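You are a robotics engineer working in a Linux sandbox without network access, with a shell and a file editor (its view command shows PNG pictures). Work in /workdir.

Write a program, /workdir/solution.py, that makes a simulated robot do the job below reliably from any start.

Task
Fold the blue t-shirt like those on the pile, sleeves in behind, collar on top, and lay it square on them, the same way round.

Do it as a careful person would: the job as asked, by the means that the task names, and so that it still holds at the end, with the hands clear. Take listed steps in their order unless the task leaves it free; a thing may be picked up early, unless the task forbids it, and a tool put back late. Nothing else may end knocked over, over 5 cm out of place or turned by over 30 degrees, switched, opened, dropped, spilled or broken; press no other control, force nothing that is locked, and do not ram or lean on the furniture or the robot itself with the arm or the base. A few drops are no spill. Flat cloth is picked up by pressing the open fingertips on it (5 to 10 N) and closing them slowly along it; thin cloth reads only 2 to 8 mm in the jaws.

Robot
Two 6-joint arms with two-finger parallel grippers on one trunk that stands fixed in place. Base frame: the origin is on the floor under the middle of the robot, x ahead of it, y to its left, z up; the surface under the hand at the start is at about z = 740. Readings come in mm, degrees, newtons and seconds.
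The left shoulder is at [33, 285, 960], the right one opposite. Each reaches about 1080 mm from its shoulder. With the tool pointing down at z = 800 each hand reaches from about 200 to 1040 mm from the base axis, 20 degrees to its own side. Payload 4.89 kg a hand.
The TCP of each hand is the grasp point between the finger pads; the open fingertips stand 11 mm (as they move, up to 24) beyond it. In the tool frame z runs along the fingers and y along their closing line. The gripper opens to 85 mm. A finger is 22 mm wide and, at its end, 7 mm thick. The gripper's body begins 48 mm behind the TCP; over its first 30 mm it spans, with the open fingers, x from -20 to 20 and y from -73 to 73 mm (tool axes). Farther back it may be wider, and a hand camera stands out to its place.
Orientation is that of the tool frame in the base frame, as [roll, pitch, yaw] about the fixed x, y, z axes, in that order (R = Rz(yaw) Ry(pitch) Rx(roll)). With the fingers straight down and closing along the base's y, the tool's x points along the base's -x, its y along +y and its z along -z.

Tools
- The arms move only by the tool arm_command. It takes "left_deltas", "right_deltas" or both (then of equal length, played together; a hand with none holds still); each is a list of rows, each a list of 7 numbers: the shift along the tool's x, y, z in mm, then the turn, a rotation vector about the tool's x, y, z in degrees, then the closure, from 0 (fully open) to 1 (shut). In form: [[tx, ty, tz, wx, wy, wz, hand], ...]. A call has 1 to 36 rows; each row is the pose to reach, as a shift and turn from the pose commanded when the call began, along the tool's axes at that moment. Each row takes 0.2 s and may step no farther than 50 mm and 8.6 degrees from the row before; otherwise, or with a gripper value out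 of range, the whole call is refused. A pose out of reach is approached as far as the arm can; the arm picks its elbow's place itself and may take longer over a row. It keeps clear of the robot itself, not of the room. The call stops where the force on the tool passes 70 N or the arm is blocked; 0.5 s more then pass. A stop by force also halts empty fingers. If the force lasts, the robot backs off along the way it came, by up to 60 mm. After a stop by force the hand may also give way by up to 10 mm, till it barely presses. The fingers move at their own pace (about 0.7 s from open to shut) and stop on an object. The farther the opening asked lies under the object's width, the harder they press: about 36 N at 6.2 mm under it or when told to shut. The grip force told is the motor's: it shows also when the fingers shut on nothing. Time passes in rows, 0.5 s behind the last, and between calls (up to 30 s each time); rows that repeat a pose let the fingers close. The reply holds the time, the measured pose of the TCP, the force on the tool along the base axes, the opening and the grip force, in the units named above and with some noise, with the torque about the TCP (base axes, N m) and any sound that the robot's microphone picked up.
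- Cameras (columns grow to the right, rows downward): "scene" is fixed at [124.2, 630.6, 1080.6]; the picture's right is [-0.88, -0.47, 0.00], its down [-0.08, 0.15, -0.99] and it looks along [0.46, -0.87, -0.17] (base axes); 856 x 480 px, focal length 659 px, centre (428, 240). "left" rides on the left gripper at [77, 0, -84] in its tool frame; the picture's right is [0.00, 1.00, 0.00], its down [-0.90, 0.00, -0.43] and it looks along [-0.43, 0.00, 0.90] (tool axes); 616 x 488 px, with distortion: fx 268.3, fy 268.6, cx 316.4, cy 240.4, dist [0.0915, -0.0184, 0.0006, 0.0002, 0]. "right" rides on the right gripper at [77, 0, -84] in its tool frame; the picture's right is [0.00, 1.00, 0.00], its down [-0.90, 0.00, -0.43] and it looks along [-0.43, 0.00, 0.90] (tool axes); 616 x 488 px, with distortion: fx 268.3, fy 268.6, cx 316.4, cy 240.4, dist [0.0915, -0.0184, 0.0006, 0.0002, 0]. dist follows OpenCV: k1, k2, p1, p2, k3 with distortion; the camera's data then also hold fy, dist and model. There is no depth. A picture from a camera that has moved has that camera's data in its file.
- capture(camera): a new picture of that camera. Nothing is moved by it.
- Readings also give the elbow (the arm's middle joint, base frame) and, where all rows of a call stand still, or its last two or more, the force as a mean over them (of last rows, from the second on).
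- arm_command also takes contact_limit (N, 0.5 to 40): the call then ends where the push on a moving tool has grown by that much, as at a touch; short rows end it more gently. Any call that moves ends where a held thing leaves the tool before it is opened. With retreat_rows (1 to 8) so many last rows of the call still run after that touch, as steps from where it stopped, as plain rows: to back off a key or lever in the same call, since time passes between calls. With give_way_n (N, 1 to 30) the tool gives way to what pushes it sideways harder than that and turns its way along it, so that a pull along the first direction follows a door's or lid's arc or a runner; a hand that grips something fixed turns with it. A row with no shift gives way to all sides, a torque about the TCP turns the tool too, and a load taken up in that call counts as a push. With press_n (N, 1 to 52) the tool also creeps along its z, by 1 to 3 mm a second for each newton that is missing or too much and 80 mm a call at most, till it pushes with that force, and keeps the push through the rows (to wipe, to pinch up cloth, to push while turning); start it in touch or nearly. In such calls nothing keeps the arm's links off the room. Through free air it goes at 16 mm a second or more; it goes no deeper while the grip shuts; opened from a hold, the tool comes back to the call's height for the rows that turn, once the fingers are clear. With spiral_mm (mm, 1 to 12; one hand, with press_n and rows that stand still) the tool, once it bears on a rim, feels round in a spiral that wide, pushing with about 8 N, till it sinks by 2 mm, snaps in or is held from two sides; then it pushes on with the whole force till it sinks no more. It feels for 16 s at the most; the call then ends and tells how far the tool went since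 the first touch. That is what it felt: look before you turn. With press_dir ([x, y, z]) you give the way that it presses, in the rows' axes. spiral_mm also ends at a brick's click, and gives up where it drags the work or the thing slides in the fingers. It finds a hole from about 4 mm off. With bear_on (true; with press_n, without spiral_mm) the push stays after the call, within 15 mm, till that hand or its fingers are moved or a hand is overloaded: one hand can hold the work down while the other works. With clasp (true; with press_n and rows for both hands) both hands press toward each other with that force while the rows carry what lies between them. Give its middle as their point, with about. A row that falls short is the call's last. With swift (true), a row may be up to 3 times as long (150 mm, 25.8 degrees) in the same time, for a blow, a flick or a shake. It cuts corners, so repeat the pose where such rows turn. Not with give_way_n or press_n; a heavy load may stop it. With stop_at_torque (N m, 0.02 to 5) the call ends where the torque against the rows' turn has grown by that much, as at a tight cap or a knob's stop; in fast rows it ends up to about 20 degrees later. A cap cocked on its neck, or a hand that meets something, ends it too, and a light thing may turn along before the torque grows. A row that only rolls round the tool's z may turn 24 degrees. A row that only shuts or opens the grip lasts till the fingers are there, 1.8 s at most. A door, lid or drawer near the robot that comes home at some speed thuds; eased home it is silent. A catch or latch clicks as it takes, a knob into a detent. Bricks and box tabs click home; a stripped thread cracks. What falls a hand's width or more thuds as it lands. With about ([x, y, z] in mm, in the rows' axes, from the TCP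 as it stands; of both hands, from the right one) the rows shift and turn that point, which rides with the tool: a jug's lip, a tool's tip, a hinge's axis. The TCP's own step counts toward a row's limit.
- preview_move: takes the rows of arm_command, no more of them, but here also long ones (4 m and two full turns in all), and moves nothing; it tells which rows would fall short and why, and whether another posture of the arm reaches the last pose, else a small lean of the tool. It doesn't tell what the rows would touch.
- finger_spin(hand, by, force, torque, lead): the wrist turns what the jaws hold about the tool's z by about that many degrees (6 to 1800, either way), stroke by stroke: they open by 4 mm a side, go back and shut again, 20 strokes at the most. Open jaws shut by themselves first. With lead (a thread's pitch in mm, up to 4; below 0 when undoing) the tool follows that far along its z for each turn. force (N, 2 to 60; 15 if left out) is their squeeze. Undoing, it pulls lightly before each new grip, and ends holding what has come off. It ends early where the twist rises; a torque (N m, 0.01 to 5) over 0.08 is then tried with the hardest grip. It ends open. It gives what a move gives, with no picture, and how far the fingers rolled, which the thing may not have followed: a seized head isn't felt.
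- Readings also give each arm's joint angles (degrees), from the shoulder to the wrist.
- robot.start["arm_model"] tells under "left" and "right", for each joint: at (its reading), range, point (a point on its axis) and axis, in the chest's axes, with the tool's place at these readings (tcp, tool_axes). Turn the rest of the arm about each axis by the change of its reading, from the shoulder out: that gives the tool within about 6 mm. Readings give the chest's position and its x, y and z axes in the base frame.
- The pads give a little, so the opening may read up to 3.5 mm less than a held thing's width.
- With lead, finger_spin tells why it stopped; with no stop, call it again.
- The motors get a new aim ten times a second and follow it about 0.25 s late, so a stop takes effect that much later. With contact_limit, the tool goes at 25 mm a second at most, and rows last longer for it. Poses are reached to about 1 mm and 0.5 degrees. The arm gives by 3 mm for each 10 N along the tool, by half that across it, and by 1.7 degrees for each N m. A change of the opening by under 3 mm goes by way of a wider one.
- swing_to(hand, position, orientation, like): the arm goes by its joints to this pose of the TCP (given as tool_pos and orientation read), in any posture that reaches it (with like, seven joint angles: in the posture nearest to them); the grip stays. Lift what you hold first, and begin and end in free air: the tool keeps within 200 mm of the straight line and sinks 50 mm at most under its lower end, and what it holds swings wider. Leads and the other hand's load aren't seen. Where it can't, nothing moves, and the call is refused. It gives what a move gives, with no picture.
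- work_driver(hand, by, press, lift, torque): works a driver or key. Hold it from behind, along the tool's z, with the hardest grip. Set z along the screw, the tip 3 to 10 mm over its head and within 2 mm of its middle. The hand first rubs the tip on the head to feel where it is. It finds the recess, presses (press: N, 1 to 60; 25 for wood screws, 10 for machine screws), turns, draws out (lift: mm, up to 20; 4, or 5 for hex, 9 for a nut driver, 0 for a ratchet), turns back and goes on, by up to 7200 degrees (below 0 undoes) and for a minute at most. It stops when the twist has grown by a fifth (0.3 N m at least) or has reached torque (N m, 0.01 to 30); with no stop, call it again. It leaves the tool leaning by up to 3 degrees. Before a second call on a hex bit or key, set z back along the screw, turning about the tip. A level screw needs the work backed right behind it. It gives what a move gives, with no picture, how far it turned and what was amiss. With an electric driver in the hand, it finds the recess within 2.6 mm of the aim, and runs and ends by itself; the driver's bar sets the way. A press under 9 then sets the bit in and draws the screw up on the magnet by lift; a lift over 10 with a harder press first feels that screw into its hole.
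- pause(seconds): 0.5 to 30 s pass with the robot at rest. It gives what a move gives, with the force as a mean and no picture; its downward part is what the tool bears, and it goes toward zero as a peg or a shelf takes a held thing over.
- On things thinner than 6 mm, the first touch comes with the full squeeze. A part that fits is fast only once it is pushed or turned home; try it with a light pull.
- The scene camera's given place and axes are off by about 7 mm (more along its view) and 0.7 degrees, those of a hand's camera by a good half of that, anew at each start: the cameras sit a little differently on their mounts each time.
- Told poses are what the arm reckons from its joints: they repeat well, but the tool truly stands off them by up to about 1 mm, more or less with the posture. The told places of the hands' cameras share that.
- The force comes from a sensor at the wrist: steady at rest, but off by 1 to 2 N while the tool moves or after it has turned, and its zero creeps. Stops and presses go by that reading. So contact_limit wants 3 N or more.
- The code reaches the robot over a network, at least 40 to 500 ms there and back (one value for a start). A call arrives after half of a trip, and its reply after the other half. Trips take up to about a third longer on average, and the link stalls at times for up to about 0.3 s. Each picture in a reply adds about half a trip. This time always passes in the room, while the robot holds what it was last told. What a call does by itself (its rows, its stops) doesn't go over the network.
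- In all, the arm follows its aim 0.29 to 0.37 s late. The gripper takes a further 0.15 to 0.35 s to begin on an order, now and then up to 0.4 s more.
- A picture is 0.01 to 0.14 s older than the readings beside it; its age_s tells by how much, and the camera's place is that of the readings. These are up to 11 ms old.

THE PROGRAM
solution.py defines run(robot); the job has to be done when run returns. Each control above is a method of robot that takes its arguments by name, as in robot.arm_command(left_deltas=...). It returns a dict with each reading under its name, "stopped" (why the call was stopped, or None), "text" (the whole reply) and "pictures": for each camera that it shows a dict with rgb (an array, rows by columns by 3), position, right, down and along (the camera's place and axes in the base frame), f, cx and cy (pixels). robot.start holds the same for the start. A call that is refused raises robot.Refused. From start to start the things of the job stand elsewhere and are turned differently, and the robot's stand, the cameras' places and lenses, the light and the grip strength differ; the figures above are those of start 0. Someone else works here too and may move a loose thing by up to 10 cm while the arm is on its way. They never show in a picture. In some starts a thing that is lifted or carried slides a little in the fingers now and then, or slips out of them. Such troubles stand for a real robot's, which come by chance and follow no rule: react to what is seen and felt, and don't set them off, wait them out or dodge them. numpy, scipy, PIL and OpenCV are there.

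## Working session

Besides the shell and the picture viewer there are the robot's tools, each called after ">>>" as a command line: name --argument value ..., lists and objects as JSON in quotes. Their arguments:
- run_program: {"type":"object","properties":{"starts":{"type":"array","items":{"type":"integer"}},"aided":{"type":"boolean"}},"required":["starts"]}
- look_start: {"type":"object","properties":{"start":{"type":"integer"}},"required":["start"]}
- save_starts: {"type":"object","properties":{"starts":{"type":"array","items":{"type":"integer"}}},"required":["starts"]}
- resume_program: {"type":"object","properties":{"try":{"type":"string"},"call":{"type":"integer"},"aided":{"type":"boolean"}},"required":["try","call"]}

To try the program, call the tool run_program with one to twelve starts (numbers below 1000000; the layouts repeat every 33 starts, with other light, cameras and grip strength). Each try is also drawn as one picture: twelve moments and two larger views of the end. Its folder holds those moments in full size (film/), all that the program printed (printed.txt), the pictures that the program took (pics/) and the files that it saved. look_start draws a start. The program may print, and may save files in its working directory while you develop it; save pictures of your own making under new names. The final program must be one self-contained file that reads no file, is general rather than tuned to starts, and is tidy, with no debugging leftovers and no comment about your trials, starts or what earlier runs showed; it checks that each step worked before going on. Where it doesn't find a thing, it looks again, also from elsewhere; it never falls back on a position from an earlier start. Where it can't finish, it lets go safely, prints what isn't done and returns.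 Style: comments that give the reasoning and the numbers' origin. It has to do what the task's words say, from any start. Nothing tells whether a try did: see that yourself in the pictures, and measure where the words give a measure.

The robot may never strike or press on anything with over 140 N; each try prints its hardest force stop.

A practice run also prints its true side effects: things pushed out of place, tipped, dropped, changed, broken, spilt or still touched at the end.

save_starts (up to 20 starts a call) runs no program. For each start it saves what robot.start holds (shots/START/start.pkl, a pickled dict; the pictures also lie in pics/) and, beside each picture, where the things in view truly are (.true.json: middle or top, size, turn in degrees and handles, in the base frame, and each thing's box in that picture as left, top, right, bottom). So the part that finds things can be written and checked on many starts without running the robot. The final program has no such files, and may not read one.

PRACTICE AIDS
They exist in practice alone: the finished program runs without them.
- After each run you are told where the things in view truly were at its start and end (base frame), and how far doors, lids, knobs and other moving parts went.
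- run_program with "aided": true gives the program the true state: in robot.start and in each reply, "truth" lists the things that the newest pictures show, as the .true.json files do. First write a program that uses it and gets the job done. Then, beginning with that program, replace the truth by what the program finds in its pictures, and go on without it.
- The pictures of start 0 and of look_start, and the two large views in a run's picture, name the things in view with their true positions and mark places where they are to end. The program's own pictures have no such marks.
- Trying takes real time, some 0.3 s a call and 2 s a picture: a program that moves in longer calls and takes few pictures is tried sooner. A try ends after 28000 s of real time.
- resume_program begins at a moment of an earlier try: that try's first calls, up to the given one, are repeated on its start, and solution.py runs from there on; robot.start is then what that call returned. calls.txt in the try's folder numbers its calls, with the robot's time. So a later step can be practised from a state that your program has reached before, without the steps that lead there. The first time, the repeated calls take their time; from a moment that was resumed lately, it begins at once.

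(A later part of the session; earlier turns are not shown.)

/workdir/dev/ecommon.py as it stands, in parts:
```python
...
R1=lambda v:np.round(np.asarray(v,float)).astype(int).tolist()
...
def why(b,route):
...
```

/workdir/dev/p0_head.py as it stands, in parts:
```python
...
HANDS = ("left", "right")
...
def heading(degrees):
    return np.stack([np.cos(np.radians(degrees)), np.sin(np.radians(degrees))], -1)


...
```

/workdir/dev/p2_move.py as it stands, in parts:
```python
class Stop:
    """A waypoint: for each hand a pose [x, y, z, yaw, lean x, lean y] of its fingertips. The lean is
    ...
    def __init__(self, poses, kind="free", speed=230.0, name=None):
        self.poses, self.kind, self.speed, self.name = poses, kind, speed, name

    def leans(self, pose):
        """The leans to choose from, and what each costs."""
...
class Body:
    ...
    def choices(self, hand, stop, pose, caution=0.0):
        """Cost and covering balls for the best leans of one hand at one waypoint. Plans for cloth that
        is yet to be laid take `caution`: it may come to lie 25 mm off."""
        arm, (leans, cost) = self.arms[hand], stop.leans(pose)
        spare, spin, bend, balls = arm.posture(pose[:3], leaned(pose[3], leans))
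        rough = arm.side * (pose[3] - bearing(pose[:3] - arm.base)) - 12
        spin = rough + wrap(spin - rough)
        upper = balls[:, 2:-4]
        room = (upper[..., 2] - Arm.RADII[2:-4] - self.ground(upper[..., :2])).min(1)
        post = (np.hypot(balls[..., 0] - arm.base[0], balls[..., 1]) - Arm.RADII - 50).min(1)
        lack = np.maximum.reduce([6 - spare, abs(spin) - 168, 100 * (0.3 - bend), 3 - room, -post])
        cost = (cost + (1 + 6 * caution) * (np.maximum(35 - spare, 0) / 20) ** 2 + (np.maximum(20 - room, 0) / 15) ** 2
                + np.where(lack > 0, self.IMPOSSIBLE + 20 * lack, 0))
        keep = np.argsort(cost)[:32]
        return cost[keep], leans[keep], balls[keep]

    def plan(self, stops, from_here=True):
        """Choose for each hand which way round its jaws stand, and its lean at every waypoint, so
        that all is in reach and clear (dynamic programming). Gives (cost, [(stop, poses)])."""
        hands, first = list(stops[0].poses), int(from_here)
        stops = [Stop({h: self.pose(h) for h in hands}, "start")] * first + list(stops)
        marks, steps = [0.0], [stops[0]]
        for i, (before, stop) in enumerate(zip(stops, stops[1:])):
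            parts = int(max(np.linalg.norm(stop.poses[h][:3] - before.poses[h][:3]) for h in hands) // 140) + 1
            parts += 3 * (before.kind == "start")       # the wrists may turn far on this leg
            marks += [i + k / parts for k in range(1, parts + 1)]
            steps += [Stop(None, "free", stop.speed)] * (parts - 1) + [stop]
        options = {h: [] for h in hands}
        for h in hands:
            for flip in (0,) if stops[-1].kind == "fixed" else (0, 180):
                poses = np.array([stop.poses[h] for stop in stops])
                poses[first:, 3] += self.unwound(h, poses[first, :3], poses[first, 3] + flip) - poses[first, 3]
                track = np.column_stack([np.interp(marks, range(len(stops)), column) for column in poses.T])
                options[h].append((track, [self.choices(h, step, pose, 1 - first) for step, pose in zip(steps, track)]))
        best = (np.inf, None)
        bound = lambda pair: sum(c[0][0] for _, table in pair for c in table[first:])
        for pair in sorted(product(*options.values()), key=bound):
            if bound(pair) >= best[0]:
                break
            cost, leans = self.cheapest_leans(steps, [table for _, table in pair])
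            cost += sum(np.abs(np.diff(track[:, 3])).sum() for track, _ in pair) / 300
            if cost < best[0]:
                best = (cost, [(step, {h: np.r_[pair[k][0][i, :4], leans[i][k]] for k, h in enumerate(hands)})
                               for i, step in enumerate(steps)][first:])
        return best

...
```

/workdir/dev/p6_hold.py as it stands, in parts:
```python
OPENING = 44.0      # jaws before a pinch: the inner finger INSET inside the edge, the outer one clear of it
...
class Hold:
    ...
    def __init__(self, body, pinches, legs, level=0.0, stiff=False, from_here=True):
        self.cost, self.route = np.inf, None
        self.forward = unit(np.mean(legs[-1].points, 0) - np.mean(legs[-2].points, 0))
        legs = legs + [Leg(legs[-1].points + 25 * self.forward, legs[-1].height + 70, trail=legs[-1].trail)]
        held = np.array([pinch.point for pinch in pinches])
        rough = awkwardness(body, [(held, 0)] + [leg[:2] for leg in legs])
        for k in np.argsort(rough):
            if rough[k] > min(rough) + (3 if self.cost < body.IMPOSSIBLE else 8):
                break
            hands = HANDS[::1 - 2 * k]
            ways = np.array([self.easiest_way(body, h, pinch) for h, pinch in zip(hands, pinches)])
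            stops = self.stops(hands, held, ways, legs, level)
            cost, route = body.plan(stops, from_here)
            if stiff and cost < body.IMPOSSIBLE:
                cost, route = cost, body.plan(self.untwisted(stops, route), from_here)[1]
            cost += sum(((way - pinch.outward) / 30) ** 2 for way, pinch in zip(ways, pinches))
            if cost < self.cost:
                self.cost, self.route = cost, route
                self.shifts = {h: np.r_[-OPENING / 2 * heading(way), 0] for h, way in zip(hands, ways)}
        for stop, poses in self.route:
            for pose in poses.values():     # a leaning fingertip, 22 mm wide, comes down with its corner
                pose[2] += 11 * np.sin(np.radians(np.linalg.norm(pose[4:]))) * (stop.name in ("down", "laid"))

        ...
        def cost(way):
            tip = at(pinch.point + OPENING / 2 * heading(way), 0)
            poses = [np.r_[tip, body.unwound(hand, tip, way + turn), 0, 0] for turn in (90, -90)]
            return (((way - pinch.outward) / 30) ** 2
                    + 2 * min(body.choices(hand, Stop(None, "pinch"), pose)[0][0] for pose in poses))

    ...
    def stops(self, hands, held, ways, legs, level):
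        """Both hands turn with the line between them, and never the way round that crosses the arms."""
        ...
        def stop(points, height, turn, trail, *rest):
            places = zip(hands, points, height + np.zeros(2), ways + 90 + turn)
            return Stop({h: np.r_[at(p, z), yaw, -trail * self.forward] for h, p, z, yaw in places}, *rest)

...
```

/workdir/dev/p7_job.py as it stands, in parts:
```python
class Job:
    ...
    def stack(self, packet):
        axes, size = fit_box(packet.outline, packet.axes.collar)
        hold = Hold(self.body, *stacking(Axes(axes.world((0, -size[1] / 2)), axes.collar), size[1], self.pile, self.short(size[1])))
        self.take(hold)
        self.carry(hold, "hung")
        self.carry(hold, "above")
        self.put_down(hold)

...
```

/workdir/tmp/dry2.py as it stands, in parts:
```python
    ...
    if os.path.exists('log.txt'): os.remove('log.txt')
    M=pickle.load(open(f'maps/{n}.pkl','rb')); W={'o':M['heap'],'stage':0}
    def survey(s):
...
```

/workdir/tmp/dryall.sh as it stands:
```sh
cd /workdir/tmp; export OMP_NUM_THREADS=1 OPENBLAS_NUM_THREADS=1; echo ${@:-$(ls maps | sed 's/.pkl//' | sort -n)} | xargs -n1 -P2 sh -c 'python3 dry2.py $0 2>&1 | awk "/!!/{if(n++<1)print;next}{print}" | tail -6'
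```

```bash
cd /workdir/dev; cat p3_see.py p4_scene.py p5_shirt.py
```

```text
class Patch:
    """A square-pixel map of part of a level plane; rows run along x, columns along y."""

    def __init__(self, centre, half, step):
        self.step, self.origin = step, np.asarray(centre[:2], float) - half
        ticks = np.arange(0, 2 * half, step)
        self.xy = np.stack(np.meshgrid(ticks, ticks, indexing="ij"), -1) + self.origin

    def sample(self, image, xy):
        index = np.clip(np.rint((xy - self.origin) / self.step).astype(int), 0, len(image) - 1)
        return image[index[..., 0], index[..., 1]]

    def outline(self, mask, spacing=4.0):
        """The largest blob's outline, anticlockwise, as evenly spaced points."""
        contours = cv2.findContours(mask.astype("u1"), cv2.RETR_EXTERNAL, cv2.CHAIN_APPROX_NONE)[0]
        points = max(contours, key=cv2.contourArea)[:, 0, ::-1] * self.step + self.origin
        return resample(ndimage.gaussian_filter1d(points, 1.0, axis=0, mode="wrap"), spacing)

    def fill(self, outline):
        mask = np.zeros(self.xy.shape[:2], "u1")
        corners = np.rint((outline - self.origin)[:, ::-1] / self.step).astype("i4")
        return cv2.fillPoly(mask, [corners], 1) > 0


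def area_of(outline):
    return 0.5 * cross(outline, np.roll(outline, -1, 0)).sum()


def resample(outline, spacing):
    outline = outline if area_of(outline) > 0 else outline[::-1]
    ring = np.vstack([outline, outline[:1]])
    length = np.r_[0, np.cumsum(np.linalg.norm(np.diff(ring, axis=0), axis=1))]
    ticks = np.linspace(0, length[-1], max(int(length[-1] / spacing), 8), endpoint=False)
    return np.column_stack([np.interp(ticks, length, column) for column in ring.T])


class View:
    """One picture with its camera's place."""

    def __init__(self, picture, camera, correction=np.zeros(6)):
        self.camera, self.rgb = camera, np.asarray(picture["rgb"], "u1")
        self.told = (np.array(picture["position"], float),
                     np.column_stack([picture[k] for k in ("right", "down", "along")]))
        self.position, self.axes = self.corrected(correction)
        self.lens = np.array([[picture["f"], 0, picture["cx"]],
                              [0, picture.get("fy", picture["f"]), picture["cy"]], [0, 0, 1]], float)
        self.distortion = np.array(picture.get("dist", np.zeros(5)), float)
        self.clear = self.unhidden()

    def corrected(self, correction):
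        """Place and axes after a small shift (mm) and turn (degrees) in the camera's own axes."""
        position, axes = self.told
        return position + axes @ correction[:3], axes @ Rotation.from_rotvec(correction[3:], degrees=True).as_matrix()

    def unhidden(self):
        """Pixels that the hand's own fingers leave free: these are dark and rise from the lower edge,
        to no higher than the picture's middle."""
        bright = cv2.GaussianBlur(self.rgb, (0, 0), 1.5).max(2)
        dark = bright < 0.55 * np.percentile(bright, 80)
        dark[:len(dark) // 2 + 10] = False
        dark = cv2.morphologyEx(dark.astype("u1"), cv2.MORPH_CLOSE, np.ones((15, 15), "u1"))
        labels = ndimage.label(dark)[0]
        fingers = np.isin(labels, labels[-1][labels[-1] > 0])
        return cv2.dilate(fingers.astype("u1"), np.ones((19, 19), "u1")) == 0

    def pixels(self, points):
        local = (points - self.position) @ self.axes
        x, y = np.moveaxis(local[..., :2] / np.maximum(local[..., 2:], 1.0), -1, 0)
        k1, k2, p1, p2, k3 = self.distortion
        r2 = np.minimum(x * x + y * y, 3.0)       # the lens model turns back far outside the picture
        gain = 1 + r2 * (k1 + r2 * (k2 + r2 * k3))
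        u = self.lens[0, 0] * (x * gain + 2 * p1 * x * y + p2 * (r2 + 2 * x * x)) + self.lens[0, 2]
        v = self.lens[1, 1] * (y * gain + 2 * p2 * x * y + p1 * (r2 + 2 * y * y)) + self.lens[1, 2]
        return np.where(r2 < 3.0, u, -99).astype("f4"), np.where(r2 < 3.0, v, -99).astype("f4")

    def hide(self, points):
        """Leave out the pixels covered by the convex body with these corners."""
        u, v = self.pixels(points)
        corners = np.column_stack([u, v])[u != -99]
        if len(corners) > 2:
            self.clear &= cv2.fillConvexPoly(np.zeros(self.clear.shape, "u1"), cv2.convexHull(corners.astype("i4")), 1) == 0

    def from_above(self, patch, height):
        """The picture laid onto the plane so high over the table, and where it covers that plane."""
        u, v = self.pixels(np.dstack([patch.xy, np.full(patch.xy.shape[:2], TABLE + height)]))
        seen = cv2.remap(self.clear.astype("f4"), u, v, cv2.INTER_LINEAR) > 0.99
        return cv2.remap(self.rgb, u, v, cv2.INTER_LINEAR), seen

    def colours(self, patch, height):
        """Masks of the patch: seen, blue cloth, bare table, and not blue but bright (print).
        The table is grey, so its colour tells each picture's cast and exposure."""
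        image, seen = self.from_above(patch, height)
        log = np.log(cv2.GaussianBlur(image.astype("f4"), (0, 0), 0.8) + 12)
        blue, green, light = log[..., 2] - log[..., 0], log[..., 1] - log[..., ::2].mean(2), log.mean(2)
        grey = seen & (abs(blue) < 0.25) & (abs(green) < 0.1) & (light > np.log(85))
        if grey.sum() > 200:
            blue, green, light = (c - np.median(c[grey]) for c in (blue, green, light))
        else:
            light = light - np.log(170)
        cloth = seen & (blue > 0.26) & (green < 0.42 * blue)
        table = seen & (abs(blue) < 0.1) & (abs(green) < 0.055) & (light > -0.55) & (light < 0.3)
        return seen, cloth, table, seen & (blue < 0.26) & (light > -0.15)


def landmarks(view, patch):
    """SIFT features of the view from above, which looks alike from any pose, with their rays."""
    image, seen = view.from_above(patch, 20.0)
    grey = cv2.createCLAHE(2.0).apply(image[..., 0])
    mask = cv2.erode(seen.astype("u1"), np.ones((11, 11), "u1"))
    keys, codes = cv2.SIFT_create(900, contrastThreshold=0.025, enable_precise_upscale=True).detectAndCompute(grey, mask)
    xy = np.array([k.pt[::-1] for k in keys]).reshape(-1, 2) * patch.step + patch.origin
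    rays = unit(np.column_stack([xy, np.full(len(xy), TABLE + 20.0)]) - view.position) @ view.axes
    return xy, rays, codes


def calibrate(views, centre):
    """The hand cameras sit about 4 mm and 0.4 degrees off their told places, which is 6 mm on the
    table. Find the corrections that make the rays to the same landmark meet."""
    patch = Patch(centre, 640, 1.6)
    marks = [landmarks(view, patch) for view in views]
    pairs = []
    for a, b in combinations(range(len(views)), 2):
        if min(len(marks[a][0]), len(marks[b][0])) < 2:
            continue
        found = cv2.BFMatcher().knnMatch(marks[a][2], marks[b][2], k=2)
        i, j = np.array([(m.queryIdx, m.trainIdx) for m, n in found if m.distance < 0.75 * n.distance], int).reshape(-1, 2).T
        near = np.linalg.norm(marks[a][0][i] - marks[b][0][j], axis=1) < 90
        pairs.append((a, b, marks[a][1][i[near]], marks[b][1][j[near]]))

    def misses(x):
        places = [view.corrected(x.reshape(2, 6)[HANDS.index(view.camera)]) for view in views]
        gaps = [unit(np.cross(ra @ places[a][1].T, rb @ places[b][1].T)) @ (places[a][0] - places[b][0])
                for a, b, ra, rb in pairs]
        gaps = np.concatenate([[0.0], *gaps])
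        # False matches count little (Cauchy, 1 mm); the told places count by their stated errors.
        return np.r_[np.sign(gaps) * np.sqrt(np.log1p(gaps ** 2)), x / np.tile([2.5] * 3 + [0.25] * 3, 2)]

    return dict(zip(HANDS, least_squares(misses, np.zeros(12), max_nfev=40).x.reshape(2, 6)))


def disc(radius):
    return cv2.getStructuringElement(cv2.MORPH_ELLIPSE, (2 * int(radius) + 1,) * 2)


def opened(mask, radius):
    return cv2.morphologyEx(mask.astype("u1"), cv2.MORPH_OPEN, disc(radius)) > 0


def closed(mask, radius):
    return cv2.morphologyEx(mask.astype("u1"), cv2.MORPH_CLOSE, disc(radius)) > 0


def blobs(mask, least):
    labels, count = ndimage.label(mask)
    return [labels == k for k in np.flatnonzero(np.bincount(labels.ravel()) >= least) if k]


def silhouette(views, patch, height):
    """Where the plane at this height cuts through garments: the cells that (nearly) every view
    that sees them shows as cloth or as print enclosed by cloth. Also the print, and what was seen."""
    seen, cloth, white = (np.zeros(patch.xy.shape[:2]) for _ in range(3))
    for view in views:
        sees, blue, _, bright = view.colours(patch, height)
        solid = sees & ~np.any(blobs(opened(sees & ~blue, 1), 14000 / patch.step ** 2), axis=0)
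        seen, cloth, white = seen + sees, cloth + solid, white + (solid & bright)
    return (cloth > 0.8 * seen), (white > 0.5 * seen), seen > 0


def fit_box(outline, angle):
    """The box around an outline, turned like the rectangle that best follows its sides (rounded
    corners and lumps count little there). Gives its axes, from its middle, and (width, length)."""
    def misses(x):
        return (np.abs(Axes(x[:2], x[2]).local(outline)) - x[3:] / 2).max(1)

    guess = np.r_[outline.mean(0), angle, 0.95 * np.ptp(Axes((0, 0), angle).local(outline), axis=0)]
    axes = Axes((0, 0), least_squares(misses, guess, loss="soft_l1", f_scale=2.0).x[2])
    u, v = axes.local(outline).T
    bounds = np.array([np.percentile(u, [5, 95]), [v.min(), v.max()]])
    return Axes(axes.world(bounds.mean(1)), axes.collar), np.ptp(bounds, axis=1)


class Folded:
    """The top of a stack of folded shirts: middle, the way the collar points, size, height, print."""

    def __init__(self, views, near):
        patch = Patch(near, 200, 2.0)
        inner = np.linalg.norm(patch.xy - near, axis=-1) < 110
        self.height = min(range(10, 130, 3), key=lambda height: self.disagreement(views, near, height))
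        # The rounded edges lie about 10 mm lower than the top.
        cloth = opened(silhouette(views, patch, self.height - 10)[0], 2)
        cloth = max(blobs(cloth, 1), key=lambda blob: (blob & inner).sum())
        self.outline = patch.outline(cloth)
        _, sides, angle = cv2.minAreaRect(self.outline.astype("f4"))
        axes, self.size = fit_box(self.outline, angle + 90 * (sides[1] > sides[0]))
        self.fullness = area_of(self.outline) / self.size.prod()
        # The print is on the chest, so the collar is at the other end.
        self.print = patch.xy[cloth & silhouette(views, patch, self.height)[1]]
        self.axes = Axes(axes.origin, wrap(axes.collar + 180 * (axes.local(self.print)[:, 1].sum() < 0)))

    @staticmethod
    def disagreement(views, near, height):
        """Laid onto the plane of the top shirt, all views show its print in the same place."""
        patch = Patch(near, 100, 3.0)
        layers = [view.colours(patch, height) for view in views]
        seen, white = sum(layer[0].astype(float) for layer in layers), sum(layer[3].astype(float) for layer in layers)
        return (white * (seen - white)).sum() / max((white * (seen - 1)).sum(), 1)

    def corners(self, margin=0.0):
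        signs = np.array([[1, 1], [1, -1], [-1, -1], [-1, 1]])
        return self.axes.world(signs * (self.size / 2 + margin))


def find_pile(views, patch):
    """Of the blue things, the pile is the rectangle with a print on it."""
    cloth = opened(silhouette(views, patch, 45.0)[0], 40 / patch.step)
    stacks = [Folded(views, patch.xy[blob].mean(0)) for blob in blobs(cloth, 15000 / patch.step ** 2)]
    stacks = [s for s in stacks if s.fullness > 0.82 and len(s.print) > 300]
    return max(stacks, key=lambda s: s.fullness, default=None)


def table_top(views, patch, inside):
    """The stretch of table, bare or under cloth, around a point that is known to be on it."""
    layers = [view.colours(patch, 0.0) for view in views]
    seen = sum(layer[0].astype(int) for layer in layers)
    top = sum((layer[1] | layer[2]).astype(int) for layer in layers) > 0.5 * seen
    top = opened(closed(top | silhouette(views, patch, 0.0)[0], 6 / patch.step), 70 / patch.step)
    labels = ndimage.label(top)[0]
    return top & (labels == patch.sample(labels, inside))


# Half the outline of such a shirt lying flat, (u, v) in mm as measured from above: back of the
# neck, collar point, shoulder, the cuff's two corners, armpit, hem corner.
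HALF_PATTERN = np.array([(0, 7), (25, 6), (44, 0), (57, 16), (100, 32), (150, 50),
                         (228, 92), (196, 177), (158, 178), (158, 432)], float)
PATTERN = resample(np.vstack([HALF_PATTERN, HALF_PATTERN[:0:-1] * [-1, 1]]), 8.0)
CUFF, HEM = HALF_PATTERN[6:8].mean(0), HALF_PATTERN[-1]


def align(model, outline, axes, mutual=False, scale=15.0):
    """Shift and turn `axes` until the `model` points (in these axes) lie on the outline; points
    more than about `scale` off count little. Gives the axes and the mean distance left."""
    on_outline, on_model = cKDTree(outline), cKDTree(model)
    for _ in range(25):
        a, b = model, outline[on_outline.query(axes.world(model))[1]]
        if mutual:
            a, b = np.vstack([a, model[on_model.query(axes.local(outline))[1]]]), np.vstack([b, outline])
        gaps = np.linalg.norm(axes.world(a) - b, axis=1)
        weights = 1 / (1 + (gaps / scale) ** 2)
        from_middle, to_middle = np.average(a, 0, weights), np.average(b, 0, weights)
        a, b = axes.world(a) - axes.world(from_middle), b - to_middle
        collar = axes.collar + np.degrees(np.arctan2(weights @ cross(a, b), weights @ (a * b).sum(1)))
        axes = Axes(Axes(to_middle, collar).world(-from_middle), collar)
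    return axes, np.minimum(gaps, 50).mean()


class Shirt:
    """The loose shirt as it is seen from above."""

    def __init__(self, outline, face_up, axes=None):
        self.outline, self.face_up, self.axes = outline, face_up, axes
        self.middle = (outline.min(0) + outline.max(0)) / 2
        self.spread = area_of(outline) / area_of(PATTERN)
        if axes is None:
            guesses = [Axes(Axes(outline.mean(0), a).world(-PATTERN.mean(0)), a) for a in range(0, 360, 15)]
            self.axes, self.misfit = min((align(PATTERN, outline[::2], g, True) for g in guesses), key=lambda f: f[1])

    def local(self):
        return self.axes.local(self.outline)

    def extreme(self, direction, v_range=(-np.inf, np.inf)):
        """The outline's farthest point in a direction, in the shirt's axes."""
        points = self.local()
        points = points[(points[:, 1] > v_range[0]) & (points[:, 1] < v_range[1])]
        return points[np.argmax(points @ direction)]

    def edge(self, start, direction):
        """Where the ray from `start` last leaves the outline, in the shirt's axes."""
        points, direction = self.local() - start, np.array(direction, float)
        along, off = points @ direction, abs(cross(points, direction))
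        return start + direction * along[off < off.min() + 3].max()

    def centre(self):
        """Lay the axis through the middle of the collar, which stands out as a bump, and of the body."""
        for _ in range(2):
            u, v = self.local().T
            bump = np.clip(v.min() + 17 - v, 0, 5)
            neck = self.axes.world((np.average(u, weights=bump), v.min()))
            body = np.mean([self.edge((0, v), (side, 0)) for side in (1, -1) for v in (260, 310, 360)], 0)
            self.axes = Axes(neck, bearing(neck - self.axes.world(body)))

    def hem_corners(self):
        return np.array([self.extreme((side, 1)) for side in (1, -1)])

    def cuffs(self):
        return np.array([self.extreme((side, -0.15), (20, 230)) for side in (1, -1)])

    def tips(self):
        """The two points of the outline that lie farthest apart."""
        apart = np.linalg.norm(self.outline[:, None] - self.outline, axis=-1)
        return self.outline[list(np.unravel_index(apart.argmax(), apart.shape))]

    def outward(self, tip):
        """The direction in which a corner of the outline points."""
        nearby = self.outline[np.linalg.norm(self.outline - tip, axis=1) < 45]
        return bearing(tip - nearby.mean(0) + 5 * unit(tip - self.middle))
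```

```bash
cd /workdir/dev; cat dbg.py ecommon.py e17.py fake.py mk.sh load.py; cd ../tmp; cat mkmap.py seq.py; cat tab.py
```

```text
import time as _time, pickle as _pickle
_T0=_time.time()
def LOG(*a):
    with open("log.txt","a") as f: print(*a,file=f)
class Spy:
    """dev wrapper: logs calls, saves pictures"""
    def __init__(s,robot):
        s._r=robot; s.Refused=robot.Refused; s.n=0; s.truth={}
        s.start=dict(robot.start)
        if "left_tool_pos" not in s.start: s.start.update(robot.pause(seconds=0.5))
        if "arm_model" not in s.start: s.start["arm_model"]=ARM_MODEL
        s._t(s.start)
    def _t(s,r):
        seen={}
        for t in r.get("truth") or []:
            if t["name"].startswith("folded") and t["centre"][2]<785: continue
            s.truth[t["name"]]=t
            if t["name"]=="blue t-shirt": seen=t
        return seen
    def __getattr__(s,name):
        f=getattr(s._r,name)
        def g(**k):
            r=f(**k); s.n+=1; t=s._t(r)
            if name=="capture":
                p=dict(r["pictures"][k["camera"]]); p["truth"]=r.get("truth"); p["camera"]=k["camera"]; p["read"]=getattr(s,"_last",None) if "_last" in s.__dict__ else None
                _pickle.dump(p,open("c%03d_%s.pkl"%(s.n,k["camera"]),"wb"))
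                LOG(s.n,"capture",k["camera"],{a:t[a] for a in("own_corners","neck","lies_open","top_z")} if t else "")
            elif "left_tool_pos" in r:
                s._last={a:b for a,b in r.items() if a not in("pictures","truth")}
                rows=len(k.get("left_deltas") or k.get("right_deltas") or [])
                extra=[l for l in r["text"].split("\n") if not l.startswith(("left_","right_","time_s","chest","left joints","right joints"))]
                I=lambda v:" ".join("%.0f"%x for x in v)
                LOG(s.n,name[:5],rows,{a:b for a,b in k.items() if "deltas" not in a} or "","t=%.1f w=%.0f"%(r["time_s"],_time.time()-_T0),*["|%s p %s f %s g %s"%(h[0].upper(),I(r[h+"_tool_pos"])," ".join("%.1f"%x for x in r[h+"_force"]),r[h+"_gripper_width"]) for h in HANDS],*[e[:150] for e in extra])
            return r
        return g
ARM_MODEL={'left': {'at': [11.23, 2.79, 0.0, 99.53, 102.36, 89.93, 11.4], 'range': [[-170.0, 170.0], [-95.0, 112.0], [0.0, 0.0], [2.0, 164.0], [-66.0, 273.0], [-170.0, 170.0], [-175.0, 175.0]], 'point': [[60.0, 420.0, 0.0], [33.1, 284.6, 0.0], [33.1, 284.6, 0.0], [78.9, 409.1, 424.5], [454.6, 334.5, 340.8], [429.8, 209.9, 340.8], [528.0, 190.3, 240.9]], 'axis': [[0.0, 0.0, -1.0], [0.1948, 0.9808, 0.0], [0.0, 0.0, 0.0], [0.1948, 0.9808, 0.0], [-0.1948, -0.9808, 0.0], [0.9808, -0.1948, 0.0007], [-0.0004, 0.0013, 1.0]], 'slides': [False, False, False, False, False, False, False], 'tcp': [528.0, 190.1, 98.9], 'tool_axes': [[-1.0, -0.0029, -0.0004], [-0.0029, 1.0, -0.0013], [0.0004, -0.0013, -1.0]]}, 'right': {'at': [2.16, 3.78, 0.0, 96.52, 100.29, 90.0, 2.18], 'range': [[-170.0, 170.0], [-95.0, 112.0], [0.0, 0.0], [2.0, 164.0], [-66.0, 273.0], [-170.0, 170.0], [-175.0, 175.0]], 'point': [[60.0, -420.0, 0.0], [54.8, -282.1, 0.0],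 [54.8, -282.1, 0.0], [87.7, -412.0, 424.1], [473.1, -397.4, 354.0], [468.4, -270.5, 354.0], [568.3, -266.8, 254.0]], 'axis': [[0.0, 0.0, 1.0], [-0.0376, 0.9993, 0.0], [0.0, 0.0, 0.0], [-0.0376, 0.9993, 0.0], [0.0376, -0.9993, 0.0], [-0.9993, -0.0376, 0.0002], [-0.0002, 0.0001, -1.0]], 'slides': [False, False, False, False, False, False, False], 'tcp': [568.2, -266.7, 111.9], 'tool_axes': [[-1.0, 0.0004, 0.0002], [0.0004, 1.0, 0.0001], [-0.0002, 0.0001, -1.0]]}}
import inspect as _insp
R1=lambda v:np.round(np.asarray(v,float)).astype(int).tolist()
def dump(name,**k): _pickle.dump(k,open(name+".pk","wb"))
def why(b,route):
    for i,(st,p) in enumerate(route):
        B=[];out=[]
        for h in HANDS:
            a=b.arms[h]; sp,spin,bend,balls=a.posture(p[h][:3],leaned(p[h][3],p[h][None,4:])); B.append(balls)
            rough=a.side*(p[h][3]-bearing(p[h][:3]-a.base))-12; spin=rough+wrap(spin-rough); up=balls[:,2:-4]
            room=(up[...,2]-Arm.RADII[2:-4]-b.ground(up[...,:2]))[0]; post=(np.hypot(balls[...,0]-a.base[0],balls[...,1])-Arm.RADII-50).min()
            out+=[(h,k,round(float(v))) for k,v in dict(reach=6-sp[0],spin=abs(spin[0])-168,bend=100*(.3-bend[0]),post=-post,**{"room%d"%(room.argmin()+2):3-room.min()}).items() if v>0]
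        g=gaps_between(*B)[0,0]
        if out or g<8: LOG("#why",i,st.name,st.kind,out,"gap %.0f"%g,[R1(p[h]) for h in HANDS])
class Dev(Job):
    def survey(s):
        r=s.robot
        if not all(h in r.start.get("pictures",{}) for h in HANDS): r.start["pictures"]={h:r.capture(camera=h)["pictures"][h] for h in HANDS}
        Job.survey(s); p=s.pile; LOG("#pile",R1(p.axes.origin),round(p.axes.collar,1),R1(p.size),p.height); dump("corr",**s.corrections)
    def choose_spot(s,*a):
        t=_time.process_time(); Job.choose_spot(s,*a); LOG("#spot",R1(s.spot.origin),s.spot.collar,"cpu %.1f"%(_time.process_time()-t))
    def take(s,hold):
        LOG("#hold",_insp.stack()[2].function,round(hold.cost,1),[(st.name,[R1(p[h]) for h in HANDS]) for st,p in hold.route if st.name in("down","laid")])
        if hold.cost>=1000: why(s.body,hold.route)
        dump("h%03d"%s.robot.n,pts=[(st.name,[p[h].copy() for h in HANDS]) for st,p in hold.route if st.name in("down","laid")],shifts=hold.shifts)
        Job.take(s,hold); LOG("#width",[s.body.now[h+"_gripper_width"] for h in HANDS])
    def tauten(s,most):
        d=lambda:round(np.linalg.norm(s.body.tip("left")-s.body.tip("right"))); a=d(); w=Job.tauten(s,most); LOG("#taut",a,d(),bool(s.body.now["stopped"])); return w
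    def carry(s,hold,until):
        Job.carry(s,hold,until); s.robot.capture(camera="scene")
        if until=="laid" and "fold" in [f.function for f in _insp.stack()]: s.pictures()
    def note(s,sh):
        dump("s%03d"%s.robot.n,outline=sh.outline,origin=sh.axes.origin,collar=sh.axes.collar)
        LOG("#shirt",s.robot.n,R1(sh.axes.origin),round(sh.axes.collar,1),"spread %.2f misfit %.1f"%(sh.spread,getattr(sh,"misfit",0)),sh.face_up,"L",R1([sh.edge(np.array([u,0]),(0,1))[1] for u in(-50,0,50)]),"W",R1([[sh.edge(np.array([0,v]),(k,0))[0] for k in(-1,1)] for v in(60,120,190,280,370) if v<sh.local()[:,1].max()]))
        return sh
    def look(s,near):
        sh=Shirt(*s.see_shirt(near))
        if sh.misfit<9: sh.centre()
        return s.note(sh)
    def follow(s,*a): return s.note(Job.follow(s,*a))
    def final(s):
        f=s.see_pile(); p=s.pile
        LOG("#final",R1(p.axes.local(f.axes.origin)),"ang %.1f"%wrap(f.axes.collar-p.axes.collar),R1(f.size),"h",f.height,"full %.2f"%f.fullness,"print",len(f.print),R1(p.axes.local(f.print.mean(0))) if len(f.print) else None,{k:s.robot.truth["blue t-shirt"][k] for k in("top_z",)} if s.robot.truth else "")
        s.robot.capture(camera="scene")
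def run(robot):
    global TRAIL,RISE
    r=Spy(robot); key=int(r.truth["blue t-shirt"]["centre"][0])
    TRAIL,RISE,N={524:(30,.5,1),464:(0,.5,2),478:(30,.42,2),558:(40,.5,1),484:(0,.5,1),529:(30,.42,1),537:(30,.55,2)}.get(key,(30,.48,1)); LOG("#V",TRAIL,RISE,N)
    j=Dev(r); j.survey(); j.choose_spot()
    sh=j.look(np.array(r.truth["blue t-shirt"]["centre"][:2]))
    try:
        sh=j.look(j.open_out(sh))
        for _ in range(N): sh=j.look(j.lay_by_hem(sh))
        j.stack(j.fold(sh)); j.final()
    except Setback as e: print(e)
"""kinematics-only stand-in for the robot, to catch exceptions and refused rows offline"""
import pickle,json,glob,numpy as np
from scipy.spatial.transform import Rotation as Ro
class Fake:
    class Refused(Exception): pass
    def __init__(s,n,ns):
        s.start=pickle.load(open(f'/workdir/shots/{n}/start.pkl','rb'))
        s.start['truth']=[t for f in glob.glob(f'/workdir/shots/{n}/pics/*.true.json') for t in json.load(open(f))['things']]
        s.st=dict(s.start); s.st['text']=''; s.ns=ns
        s.arms={h:ns['Arm'](dict(s.start['arm_model'][h],chest=np.array(s.start['chest position']))) for h in('left','right')}
    def arm_command(s,**k):
        st=dict(s.st); B={}
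        for h in('left','right'):
            rows=k.get(h+'_deltas')
            p=np.array(st[h+'_tool_pos']);R=Ro.from_euler('xyz',st[h+'_orientation'],degrees=True)
            if not rows:
                M=R.as_matrix(); B[h]=[s.arms[h].posture(p+24*M[:,2],M[None])[3]]*36; continue
            assert len(rows)<=36; prev=np.zeros(7); B[h]=[]; n=len(rows)
            for r in np.array(rows):
                if np.linalg.norm(r[:3]-prev[:3])>(150 if k.get('swift') else 50) or (Ro.from_rotvec(prev[3:6],degrees=True).inv()*Ro.from_rotvec(r[3:6],degrees=True)).magnitude()>np.radians(8.6): raise s.Refused(str((prev,r)))
                prev=r; M=(R*Ro.from_rotvec(r[3:6],degrees=True)).as_matrix(); q=p+R.apply(r[:3])
                sp,spin,bend,balls=s.arms[h].posture(q+24*M[:,2],M[None]); B[h].append(balls)
                if sp[0]<0 or abs(spin[0])>175: print('  !!',h,'spare',sp.round(),'spin',spin.round(),q.round())
            st[h+'_tool_pos']=q.round(1).tolist(); st[h+'_orientation']=Ro.from_matrix(M).as_euler('xyz',degrees=True).tolist(); st[h+'_gripper_width']=max(85*(1-r[6]),3.5)
            e=balls[0,15]-s.arms[h].base; st[h+'_joint angles']=[-s.arms[h].side*np.degrees(np.arctan2(e[1],e[0])),0,0,0,0,0,spin[0]]
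        g=min(s.ns['gaps_between'](a,b)[0,0] for a,b in zip(B['left'],B['right']))
        if g<0: print('  !! gap',g)
        st['time_s']+=.6+.2*n; s.st=st; return st
    def pause(s,**k): return s.st
    def capture(s,camera): return s.st
cd /workdir/dev; cat p[0-9]_*.py dbg.py ecommon.py $1 > ../solution.py
import glob,pickle,sys,time
sys.path[:0]=['/workdir/tmp']
from mont import mont
for _f in sorted(glob.glob('/workdir/dev/p[0-9]_*.py')): exec(compile(open(_f).read(),_f,'exec'))
def cap(run,c): return pickle.load(open(glob.glob(f'/workdir/runs/{run}/c{int(c):03d}_*.pkl')[0],'rb'))
def V(run,c,corr=None):
    p=cap(run,c); return View(p,p['camera'],corr[p['camera']] if corr else np.zeros(6))
def start(s): return pickle.load(open(f'/workdir/shots/{s}/start.pkl','rb'))
np.set_printoptions(precision=2,suppress=True,linewidth=180)
"""mkmap.py run_startN ...: cache table map and pile of a layout"""
exec(open('/workdir/dev/load.py').read())
import json,os
for r in sys.argv[1:]:
    s=int(r.split('start')[1])
    ps=[pickle.load(open(f,'rb')) for f in sorted(glob.glob(f'/workdir/runs/{r}/c[0-9]*t.pkl'))[:10]]
    views=[View(p,p['camera']) for p in ps]
    P=Patch((600,0),700,4); m=opened(np.any([v.colours(P,30)[1] for v in views[:2]],0),8)&(P.xy[...,0]>200); c=P.xy[m].mean(0)
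    corr=calibrate(views,c); views=[View(p,p['camera'],corr[p['camera']]) for p in ps]
    P=Patch(c,800,4.); pile=find_pile(views,P); top=table_top(views,P,pile.axes.origin)
    for v in views: v.hide(np.array([at(k,h) for k in pile.corners(14) for h in(0,pile.height)]))
    Q=Patch(c,400,2.); heap=Q.outline(opened(silhouette(views[:2],Q,4)[0],2))
    pickle.dump(dict(c=c,top=top,heap=heap,pile=dict(vars(pile),axes=(pile.axes.origin,pile.axes.collar))),open(f'maps/{s%33}.pkl','wb'))
    t=max([t for f in glob.glob(f'/workdir/shots/{s%33}/pics/*.true.json') for t in json.load(open(f))['things'] if t['name'].startswith('folded')],key=lambda t:t['centre'][2]); A=Axes(t['centre'][:2],t['yaw']+90)
    print(s,pile.height,A.local(pile.axes.origin).round(),round(wrap(pile.axes.collar-A.collar),1),pile.size.round(),round(pile.fullness,2))
"""seq.py out px cols picks run_startN...: the looks of runs in the shirt's own axes (picks: python slice/indices or f for the final view)"""
exec(open('/workdir/dev/load.py').read())
import json,os
px,cols=int(sys.argv[2]),int(sys.argv[3]); picks=sys.argv[4].split(',')
class Q:
    def __init__(s,A,c,half): t=np.linspace(-half,half,px); s.c,s.half=np.array(c),half; s.xy=A.world(np.stack(np.meshgrid(-t+c[0],t+c[1]),-1))
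    def px(s,uv): return np.rint(((np.array(uv)-s.c)*[-1,1]/s.half+1)/2*(px-1)).astype('i4')
ims=[];L=[]
for r in sys.argv[5:]:
    d=f'/workdir/runs/{r}/'; corr=pickle.load(open(d+'corr.pk','rb')); S=sorted(glob.glob(d+'s[0-9]*.pk')); n=int(r.split('start')[1]); tag=''.join(l[2:].strip() for l in open(d+'log.txt') if l.startswith('#V'))
    for k in picks:
        try:
            if k=='s':
                im=pickle.load(open(sorted(glob.glob(d+'c*scene.pkl'))[-1],'rb')); v=View(im,'scene'); t=max([t for f in glob.glob(f'/workdir/shots/{n%33}/pics/*.true.json') for t in json.load(open(f))['things'] if t['name'].startswith('folded')],key=lambda t:t['centre'][2]); u,w=v.pixels(np.array(t['centre'],float)); h=int(170*659/np.linalg.norm(v.position-t['centre'])); im=cv2.resize(cv2.getRectSubPix(v.rgb,(2*h,2*h),(float(u),float(w))),(px,px))
            elif k[0]=='f':
                t=max([t for f in glob.glob(f'/workdir/shots/{n%33}/pics/*.true.json') for t in json.load(open(f))['things'] if t['name'].startswith('folded')],key=lambda t:t['centre'][2])
                c=int(sorted(glob.glob(d+'c*t.pkl'))[-4+int(k[1:] or 0)].split('/')[-1][1:4]); q=Q(Axes(t['centre'][:2],t['yaw']+90),(0,0),170); im=V(r,c,corr).from_above(q,80)[0].copy()
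                for g,col in((0,(255,0,0)),(15,(255,255,0))): cv2.polylines(im,[q.px(np.array([(1,1),(1,-1),(-1,-1),(-1,1)])*[94.5+g,114.5+g])],True,col,1)
            else:
                f=S[int(k)]; s=pickle.load(open(f,'rb')); c=int(f.split('/')[-1][1:4]); A=Axes(s['origin'],s['collar']); l=A.local(s['outline']); q=Q(A,(l.min(0)+l.max(0))/2,max(np.ptp(l,axis=0).max()/2+20,170)); im=V(r,c-1,corr).from_above(q,6)[0].copy()
                for u in(-92,0,92):
                    for v in range(0,420,15): cv2.circle(im,tuple(q.px((u,v))),0,(255,0,0))
                for v in(0,222,405):
                    for u in range(-150,150,15): cv2.circle(im,tuple(q.px((u,v))),0,(255,0,0))
            g=np.percentile(im[...,2],90); im=(np.clip(im/g,0,1.05)**2*228).astype('u1')
        except IndexError: im=np.zeros((px,px,3),'u1')
        ims.append(im[...,::-1].copy()); L.append(f'{n} {tag}' if k==picks[0] else '')
cv2.imwrite(sys.argv[1],mont(ims,cols,1,L))
import json,pickle,numpy as np,glob,os,sys
for s in sorted(int(x) for x in os.listdir('shots')):
    d=pickle.load(open(f'shots/{s}/start.pkl','rb'))
    th={}
    for f in glob.glob(f'shots/{s}/pics/*.true.json'):
        for t in json.load(open(f))['things']:
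            th[(t['name'],tuple(t.get('centre',t.get('top',[]))))]=t
    sh=[t for k,t in th.items() if k[0]=='blue t-shirt'][0]
    pile=sorted([t for k,t in th.items() if k[0].startswith('folded')],key=lambda t:-t['centre'][2])
    case=[t for k,t in th.items() if k[0].startswith('touch-up case')]
    oc=np.array(sh['own_corners']); v=np.array(sh['neck'])-oc[3]
    print(s,'shirt',sh['centre'],'ang %.0f len %.0f'%(np.degrees(np.arctan2(v[1],v[0])),np.linalg.norm(v)),sh['lies_open'],sh['top_z'],'pile',pile[0]['centre'],pile[0]['yaw'],pile[0]['size'],len(pile),'case',[(c['centre'],c['yaw']) for c in case],'chest',d['chest position'][2],'f',d['pictures']['left']['f'],d['pictures']['left']['rgb'].shape, d['left_tool_pos'],d['right_tool_pos'],d['left_orientation'][2])
```

```bash
cd /workdir; sed -i "s#open(f'maps/{n}.pkl'#open(f'/workdir/tmp/maps/{n}.pkl'#" tmp/dry2.py; cd dev; sh mk.sh e17.py; cd ..; time sh tmp/dryall.sh 0
```

```text
0 7s [466, -194] 220.0 cpu 2.1 [466, -194] 220.0 cpu 2.0 4.3 8.4 3.8 2.2 6.8 6.5 t=131.8
real	0m7.952s
user	0m7.667s
sys	0m0.232s
```

```bash
cd /workdir; time sh tmp/dryall.sh
```

```text
1 6s [465, -258] 230.0 cpu 0.8 [465, -258] 230.0 cpu 0.8 [465, -258] 230.0 cpu 0.8 2.4 1.9 1.1 1.9 0.9 4.8 5.4 t=155.4
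0 7s [466, -194] 220.0 cpu 1.9 [466, -194] 220.0 cpu 1.8 4.3 8.4 3.8 2.2 6.8 6.5 t=131.8
3 8s [416, -31] 180.0 cpu 1.6 [416, -31] 180.0 cpu 2.1 5.3 5.7 1.8 2.4 5.6 7.0 t=127.6
2 17s [984, -34] 320.0 cpu 6.3 [1001, -165] 20.0 cpu 6.5 25.9 13.3 22.0 16.9 19.8 36.5 t=136.0
4 8s [458, -287] 220.0 cpu 1.3 [397, -256] 210.0 cpu 1.4 [397, -256] 210.0 cpu 1.3 9.9 3.9 2.6 6.1 2.4 6.0 6.1 t=156.4
  !! gap -10.96666
6 11s [845, -234] 0.0 cpu 3.6 [845, -234] 0.0 cpu 3.0 5.2 5.9 4.6 3.4 12.4 31.5 t=134.8
7 11s [875, 137] 40.0 cpu 3.9 [895, 137] 40.0 cpu 3.3 13.1 4.3 3.4 10.2 12.0 24.0 t=133.0
8 7s [377, -148] 190.0 cpu 1.5 [377, -148] 190.0 cpu 1.6 6.4 3.8 5.6 2.7 5.6 5.4 t=129.6
  !! gap -4.5731277
12 5s [491, -255] 230.0 cpu 0.9 [491, -255] 230.0 cpu 0.7 2.9 1.4 3.3 0.9 4.8 5.3 t=137.8
10 18s [984, 71] 30.0 cpu 6.9 [982, 82] 40.0 cpu 6.7 27.6 8.1 6.5 18.4 18.1 33.8 t=134.6
  !! gap -9.4103775
14 9s [574, -403] 240.0 cpu 1.9 [628, -399] 250.0 cpu 1.6 24.4 6.1 6.8 2.8 12.5 9.8 t=142.0
16 5s [374, -88] 180.0 cpu 0.9 [374, -88] 180.0 cpu 1.3 3.2 6.0 1.8 2.2 5.6 5.7 t=127.0
17 7s [518, -369] 230.0 cpu 2.0 [518, -369] 230.0 cpu 2.0 9.0 4.3 11.1 2.9 6.8 6.4 t=137.8
15 19s [764, -145] 260.0 cpu 7.7 [764, -145] 260.0 cpu 6.9 17.7 12.3 10.2 3.2 21.7 35.7 t=136.8
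  !! gap -12.877243
24 8s [814, -274] 0.0 cpu 2.5 [814, -274] 0.0 cpu 2.5 6.3 5.0 2.9 9.4 8.8 25.3 t=132.4
  !! gap -4.381386
22 16s [585, 435] 120.0 cpu 5.6 [585, 435] 120.0 cpu 6.7 8.0 7.2 4.0 14.3 10.5 30.1 t=135.4
27 7s [452, -333] 230.0 cpu 1.5 [522, -294] 240.0 cpu 1.4 9.4 5.5 3.4 1.9 6.2 8.5 t=136.4
30 11s [380, -251] 200.0 cpu 2.1 [380, -251] 200.0 cpu 2.1 [380, -251] 200.0 cpu 2.1 12.2 2.9 2.5 8.8 3.1 5.9 5.4 t=157.0
31 18s [833, 139] 80.0 cpu 7.5 [833, 139] 80.0 cpu 6.1 21.5 10.7 4.0 14.9 21.4 46.5 t=126.8
the cloth is out of reach
29 34s [699, 479] 110.0 cpu 15.1 [814, 448] 100.0 cpu 15.5 17.9 1282.5 t=28.8
    #why 6 down pinch [('right', 'reach', 10), ('right', 'room9', 3)] gap 196 [[1050, 401, 745, -33, 20, -13], [987, 150, 749, 26, 43, 21]]
real	2m1.678s
user	3m51.913s
sys	0m4.327s
```

```bash
cd /workdir; python3 - <<'E'
import re
s=open('dev/fake.py').read()
s=s.replace("""        g=min(s.ns['gaps_between'](a,b)[0,0] for a,b in zip(B['left'],B['right']))
        if g<0: print('  !! gap',g)""","""        G=[s.ns['gaps_between'](a,b)[0,0] for a,b in zip(B['left'],B['right'])]; g=min(G)
        if g<0:
            import traceback; i=int(np.argmin(G)); RR=s.ns['Arm'].RADII; D=np.linalg.norm(B['left'][i][0][:,None]-B['right'][i][0],axis=-1)-RR[:,None]-RR
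            print('  !! gap',round(g),'row',i,'of',n,'balls',np.unravel_index(D.argmin(),D.shape),[f.name+(':'+f.line[-12:] if f.name=='take' else '') for f in traceback.extract_stack()[2:-4]])""")
open('dev/fake.py','w').write(s)
E
sed -i 's/if(n++<1)/if(n++<3)/' tmp/dryall.sh; sh tmp/dryall.sh 6 12 14 22 24 | sed 's/np.int64//g'
```

```text
  !! gap -5 row 5 of 6 balls ((13), (7)) ['open_out', 'hang_and_lay', 'take:h in HANDS])']
12 5s [491, -255] 230.0 cpu 0.8 [491, -255] 230.0 cpu 0.7 2.9 1.4 3.3 0.9 4.8 5.3 t=137.8
  !! gap -11 row 9 of 14 balls ((19), (8)) ['stack', 'carry', 'carry', 'go']
6 9s [845, -234] 0.0 cpu 3.0 [845, -234] 0.0 cpu 2.8 5.2 5.9 4.6 3.4 12.4 31.5 t=134.8
  !! gap -9 row 5 of 6 balls ((13), (7)) ['open_out', 'hang_and_lay', 'take:h in HANDS])']
14 9s [574, -403] 240.0 cpu 1.8 [628, -399] 250.0 cpu 1.8 24.4 6.1 6.8 2.8 12.5 9.8 t=142.0
  !! gap -13 row 7 of 12 balls ((19), (8)) ['stack', 'carry', 'carry', 'go']
24 8s [814, -274] 0.0 cpu 2.4 [814, -274] 0.0 cpu 2.5 6.3 5.0 2.9 9.4 8.8 25.3 t=132.4
  !! gap -4 row 5 of 6 balls ((13), (7)) ['open_out', 'hang_and_lay', 'take:h in HANDS])']
22 15s [585, 435] 120.0 cpu 6.1 [585, 435] 120.0 cpu 5.7 8.0 7.2 4.0 14.3 10.5 30.1 t=135.4
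```

```bash
cd /workdir; python3 - <<'E'
s=open('dev/p2_move.py').read()
s=s.replace("""        self.poses, self.kind, self.speed, self.name = poses, kind, speed, name
""","""        self.poses, self.kind, self.speed, self.name = poses, kind, speed, name
        self.shifts = dict.fromkeys(HANDS, 0.0)     # how far the hands slide here as they pinch
""")
s=s.replace("return cost[keep], leans[keep], balls[keep]","return cost[keep], leans[keep], balls[keep] + stop.shifts[hand]")
s=s.replace("""            parts = int(max(np.linalg.norm(stop.poses[h][:3] - before.poses[h][:3]) for h in hands) // 140) + 1
""","""            way = max(np.linalg.norm(stop.poses[h][:3] - before.poses[h][:3]) for h in hands)
            parts = int(way // (90 if from_here else 140)) + 1
""")
s=s.replace("""steps += [Stop(None, "free", stop.speed)] * (parts - 1) + [stop]""","""steps += [Stop(None, stop.kind if stop.kind == before.kind else "free", stop.speed)] * (parts - 1) + [stop]""")
open('dev/p2_move.py','w').write(s)
s=open('dev/p6_hold.py').read()
s=s.replace("""            stops = self.stops(hands, held, ways, legs, level)
""","""            stops = self.stops(hands, held, ways, legs, level)
            stops[1].shifts = {h: np.r_[-OPENING / 2 * heading(way), 0] for h, way in zip(hands, ways)}
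""")
s=s.replace("""                self.cost, self.route = cost, route
                self.shifts = {h: np.r_[-OPENING / 2 * heading(way), 0] for h, way in zip(hands, ways)}
""","""                self.cost, self.route, self.shifts = cost, route, stops[1].shifts
""")
open('dev/p6_hold.py','w').write(s)
E
sh dev/mk.sh e17.py; sh tmp/dryall.sh 6 12 14 22 24 2 10 15 31 7| sed 's/np.int64//g'
```

```text
12 6s [403, -178] 210.0 cpu 1.4 [491, -255] 230.0 cpu 0.8 4.0 1.4 3.3 1.0 6.1 7.5 t=139.2
  !! gap -11 row 9 of 14 balls ((19), (8)) ['stack', 'carry', 'carry', 'go']
6 10s [845, -234] 0.0 cpu 2.8 [845, -234] 0.0 cpu 2.9 6.0 6.4 4.6 3.5 16.0 38.1 t=136.6
14 9s [574, -403] 240.0 cpu 1.9 [628, -399] 250.0 cpu 1.8 31.0 7.2 7.0 2.8 15.9 11.9 t=144.4
24 8s [321, -326] 200.0 cpu 2.5 [321, -326] 200.0 cpu 2.3 7.5 2.9 10.0 6.2 9.8 7.7 t=137.0
22 15s [585, 435] 120.0 cpu 5.3 [585, 435] 120.0 cpu 5.7 10.1 8.2 4.0 14.5 12.9 32.8 t=137.4
the cloth is out of reach
2 15s [984, -34] 320.0 cpu 6.2 [1001, -165] 20.0 cpu 6.8 32.5 1078.7 t=28.8
    #why 24 None low [('left', 'room2', 3)] gap 179 [[592, -154, 769, -102, 0, 0], [695, -436, 769, -29, 33, 9]]
10 18s [984, 71] 30.0 cpu 6.6 [982, 82] 40.0 cpu 7.3 33.2 8.5 6.5 18.7 23.8 37.8 t=137.2
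15 18s [798, 274] 80.0 cpu 7.7 [764, -145] 260.0 cpu 7.1 21.1 14.7 10.4 3.2 29.8 48.8 t=139.4
31 16s [833, 139] 80.0 cpu 6.7 [833, 139] 80.0 cpu 5.3 26.7 11.4 4.0 15.0 28.8 51.3 t=128.0
7 10s [875, 137] 40.0 cpu 3.5 [895, 137] 40.0 cpu 2.7 15.4 4.5 3.4 10.3 15.4 32.7 t=135.6
```

```bash
cd /workdir; python3 - <<'E'
s=open('dev/p2_move.py').read()
s=s.replace("int(way // (90 if from_here else 140)) + 1","int(way // 110) + 1")
s=s.replace("""Stop(None, stop.kind if stop.kind == before.kind else "free", stop.speed)""","""Stop(None, "free", stop.speed)""")
open('dev/p2_move.py','w').write(s)
s=open('dev/ecommon.py').read()
s=s.replace("""        if hold.cost>=1000: why(s.body,hold.route)
""","""        if hold.cost>=1000: why(s.body,hold.route)
        if __import__("os").environ.get("ROUTE")==_insp.stack()[1].function: [print(st.name,st.kind,[R1(p[h]) for h in HANDS]) for st,p in hold.route]
""")
open('dev/ecommon.py','w').write(s)
E
sh dev/mk.sh e17.py; cd tmp; ROUTE=stack python3 dry2.py 6 | sed 's/np.int64//g'
```

```text
None free [[660, -120, 1057, -2, -1, -24], [645, -336, 1062, -2, 0, 12]]
None free [[654, -132, 1013, 16, -5, -26], [643, -327, 1017, 16, -3, 12]]
None free [[649, -143, 968, 35, -6, -33], [640, -318, 971, 35, 3, 17]]
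None free [[644, -155, 924, 53, -5, -26], [638, -309, 926, 53, -2, 17]]
None free [[638, -167, 879, 72, -8, -23], [635, -300, 880, 72, -4, 27]]
over pinch [[633, -178, 835, 90, 0, -24], [633, -290, 835, 90, 0, 24]]
down pinch [[633, -178, 750, 90, 0, -24], [633, -290, 750, 90, 0, 24]]
None free [[676, -178, 816, 90, 0, -24], [676, -290, 816, 90, 0, 24]]
None low [[719, -178, 886, 90, 0, -24], [719, -290, 886, 90, 0, 24]]
None free [[773, -178, 930, 90, 0, -24], [773, -290, 930, 90, 0, 24]]
None low [[826, -178, 975, 90, 12, -36], [826, -290, 975, 90, 0, 24]]
hung low [[826, -178, 1059, 90, 12, -36], [826, -290, 1059, 90, 0, 24]]
None low [[820, -133, 1059, 61, 9, -33], [765, -230, 1059, 61, 12, 21]]
None low [[807, -99, 1059, 32, 2, -27], [711, -158, 1059, 32, 20, 13]]
None low [[781, -73, 1059, 2, 1, -24], [669, -78, 1059, 2, 36, 2]]
None low [[742, -48, 1059, -27, -5, -11], [642, 3, 1059, -27, 38, -6]]
None low [[689, -16, 1059, -56, -10, -7], [627, 77, 1059, -56, 40, -16]]
above low [[629, 28, 1059, -85, -1, 12], [619, 139, 1059, -85, 51, -32]]
None low [[629, 28, 1019, -85, -1, 12], [619, 139, 1019, -85, 39, -33]]
None free [[570, 23, 978, -85, -2, 24], [561, 134, 978, -85, 39, -33]]
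None low [[512, 18, 937, -85, -3, 36], [502, 129, 937, -85, 38, -21]]
None free [[469, 14, 880, -85, -4, 48], [460, 126, 880, -85, 38, -21]]
laid low [[427, 10, 831, -85, -4, 48], [418, 122, 831, -85, 38, -21]]
None low [[402, 8, 893, -85, 8, 49], [393, 120, 893, -85, 51, -32]]
  !! gap -11 row 9 of 14 balls ((19), (8)) ['stack', 'carry', 'carry', 'go']
6 11s [845, -234] 0.0 cpu 7.0 [845, -234] 0.0 cpu 7.0 5.2 6.0 4.6 3.5 13.1 31.7 t=135.6
```

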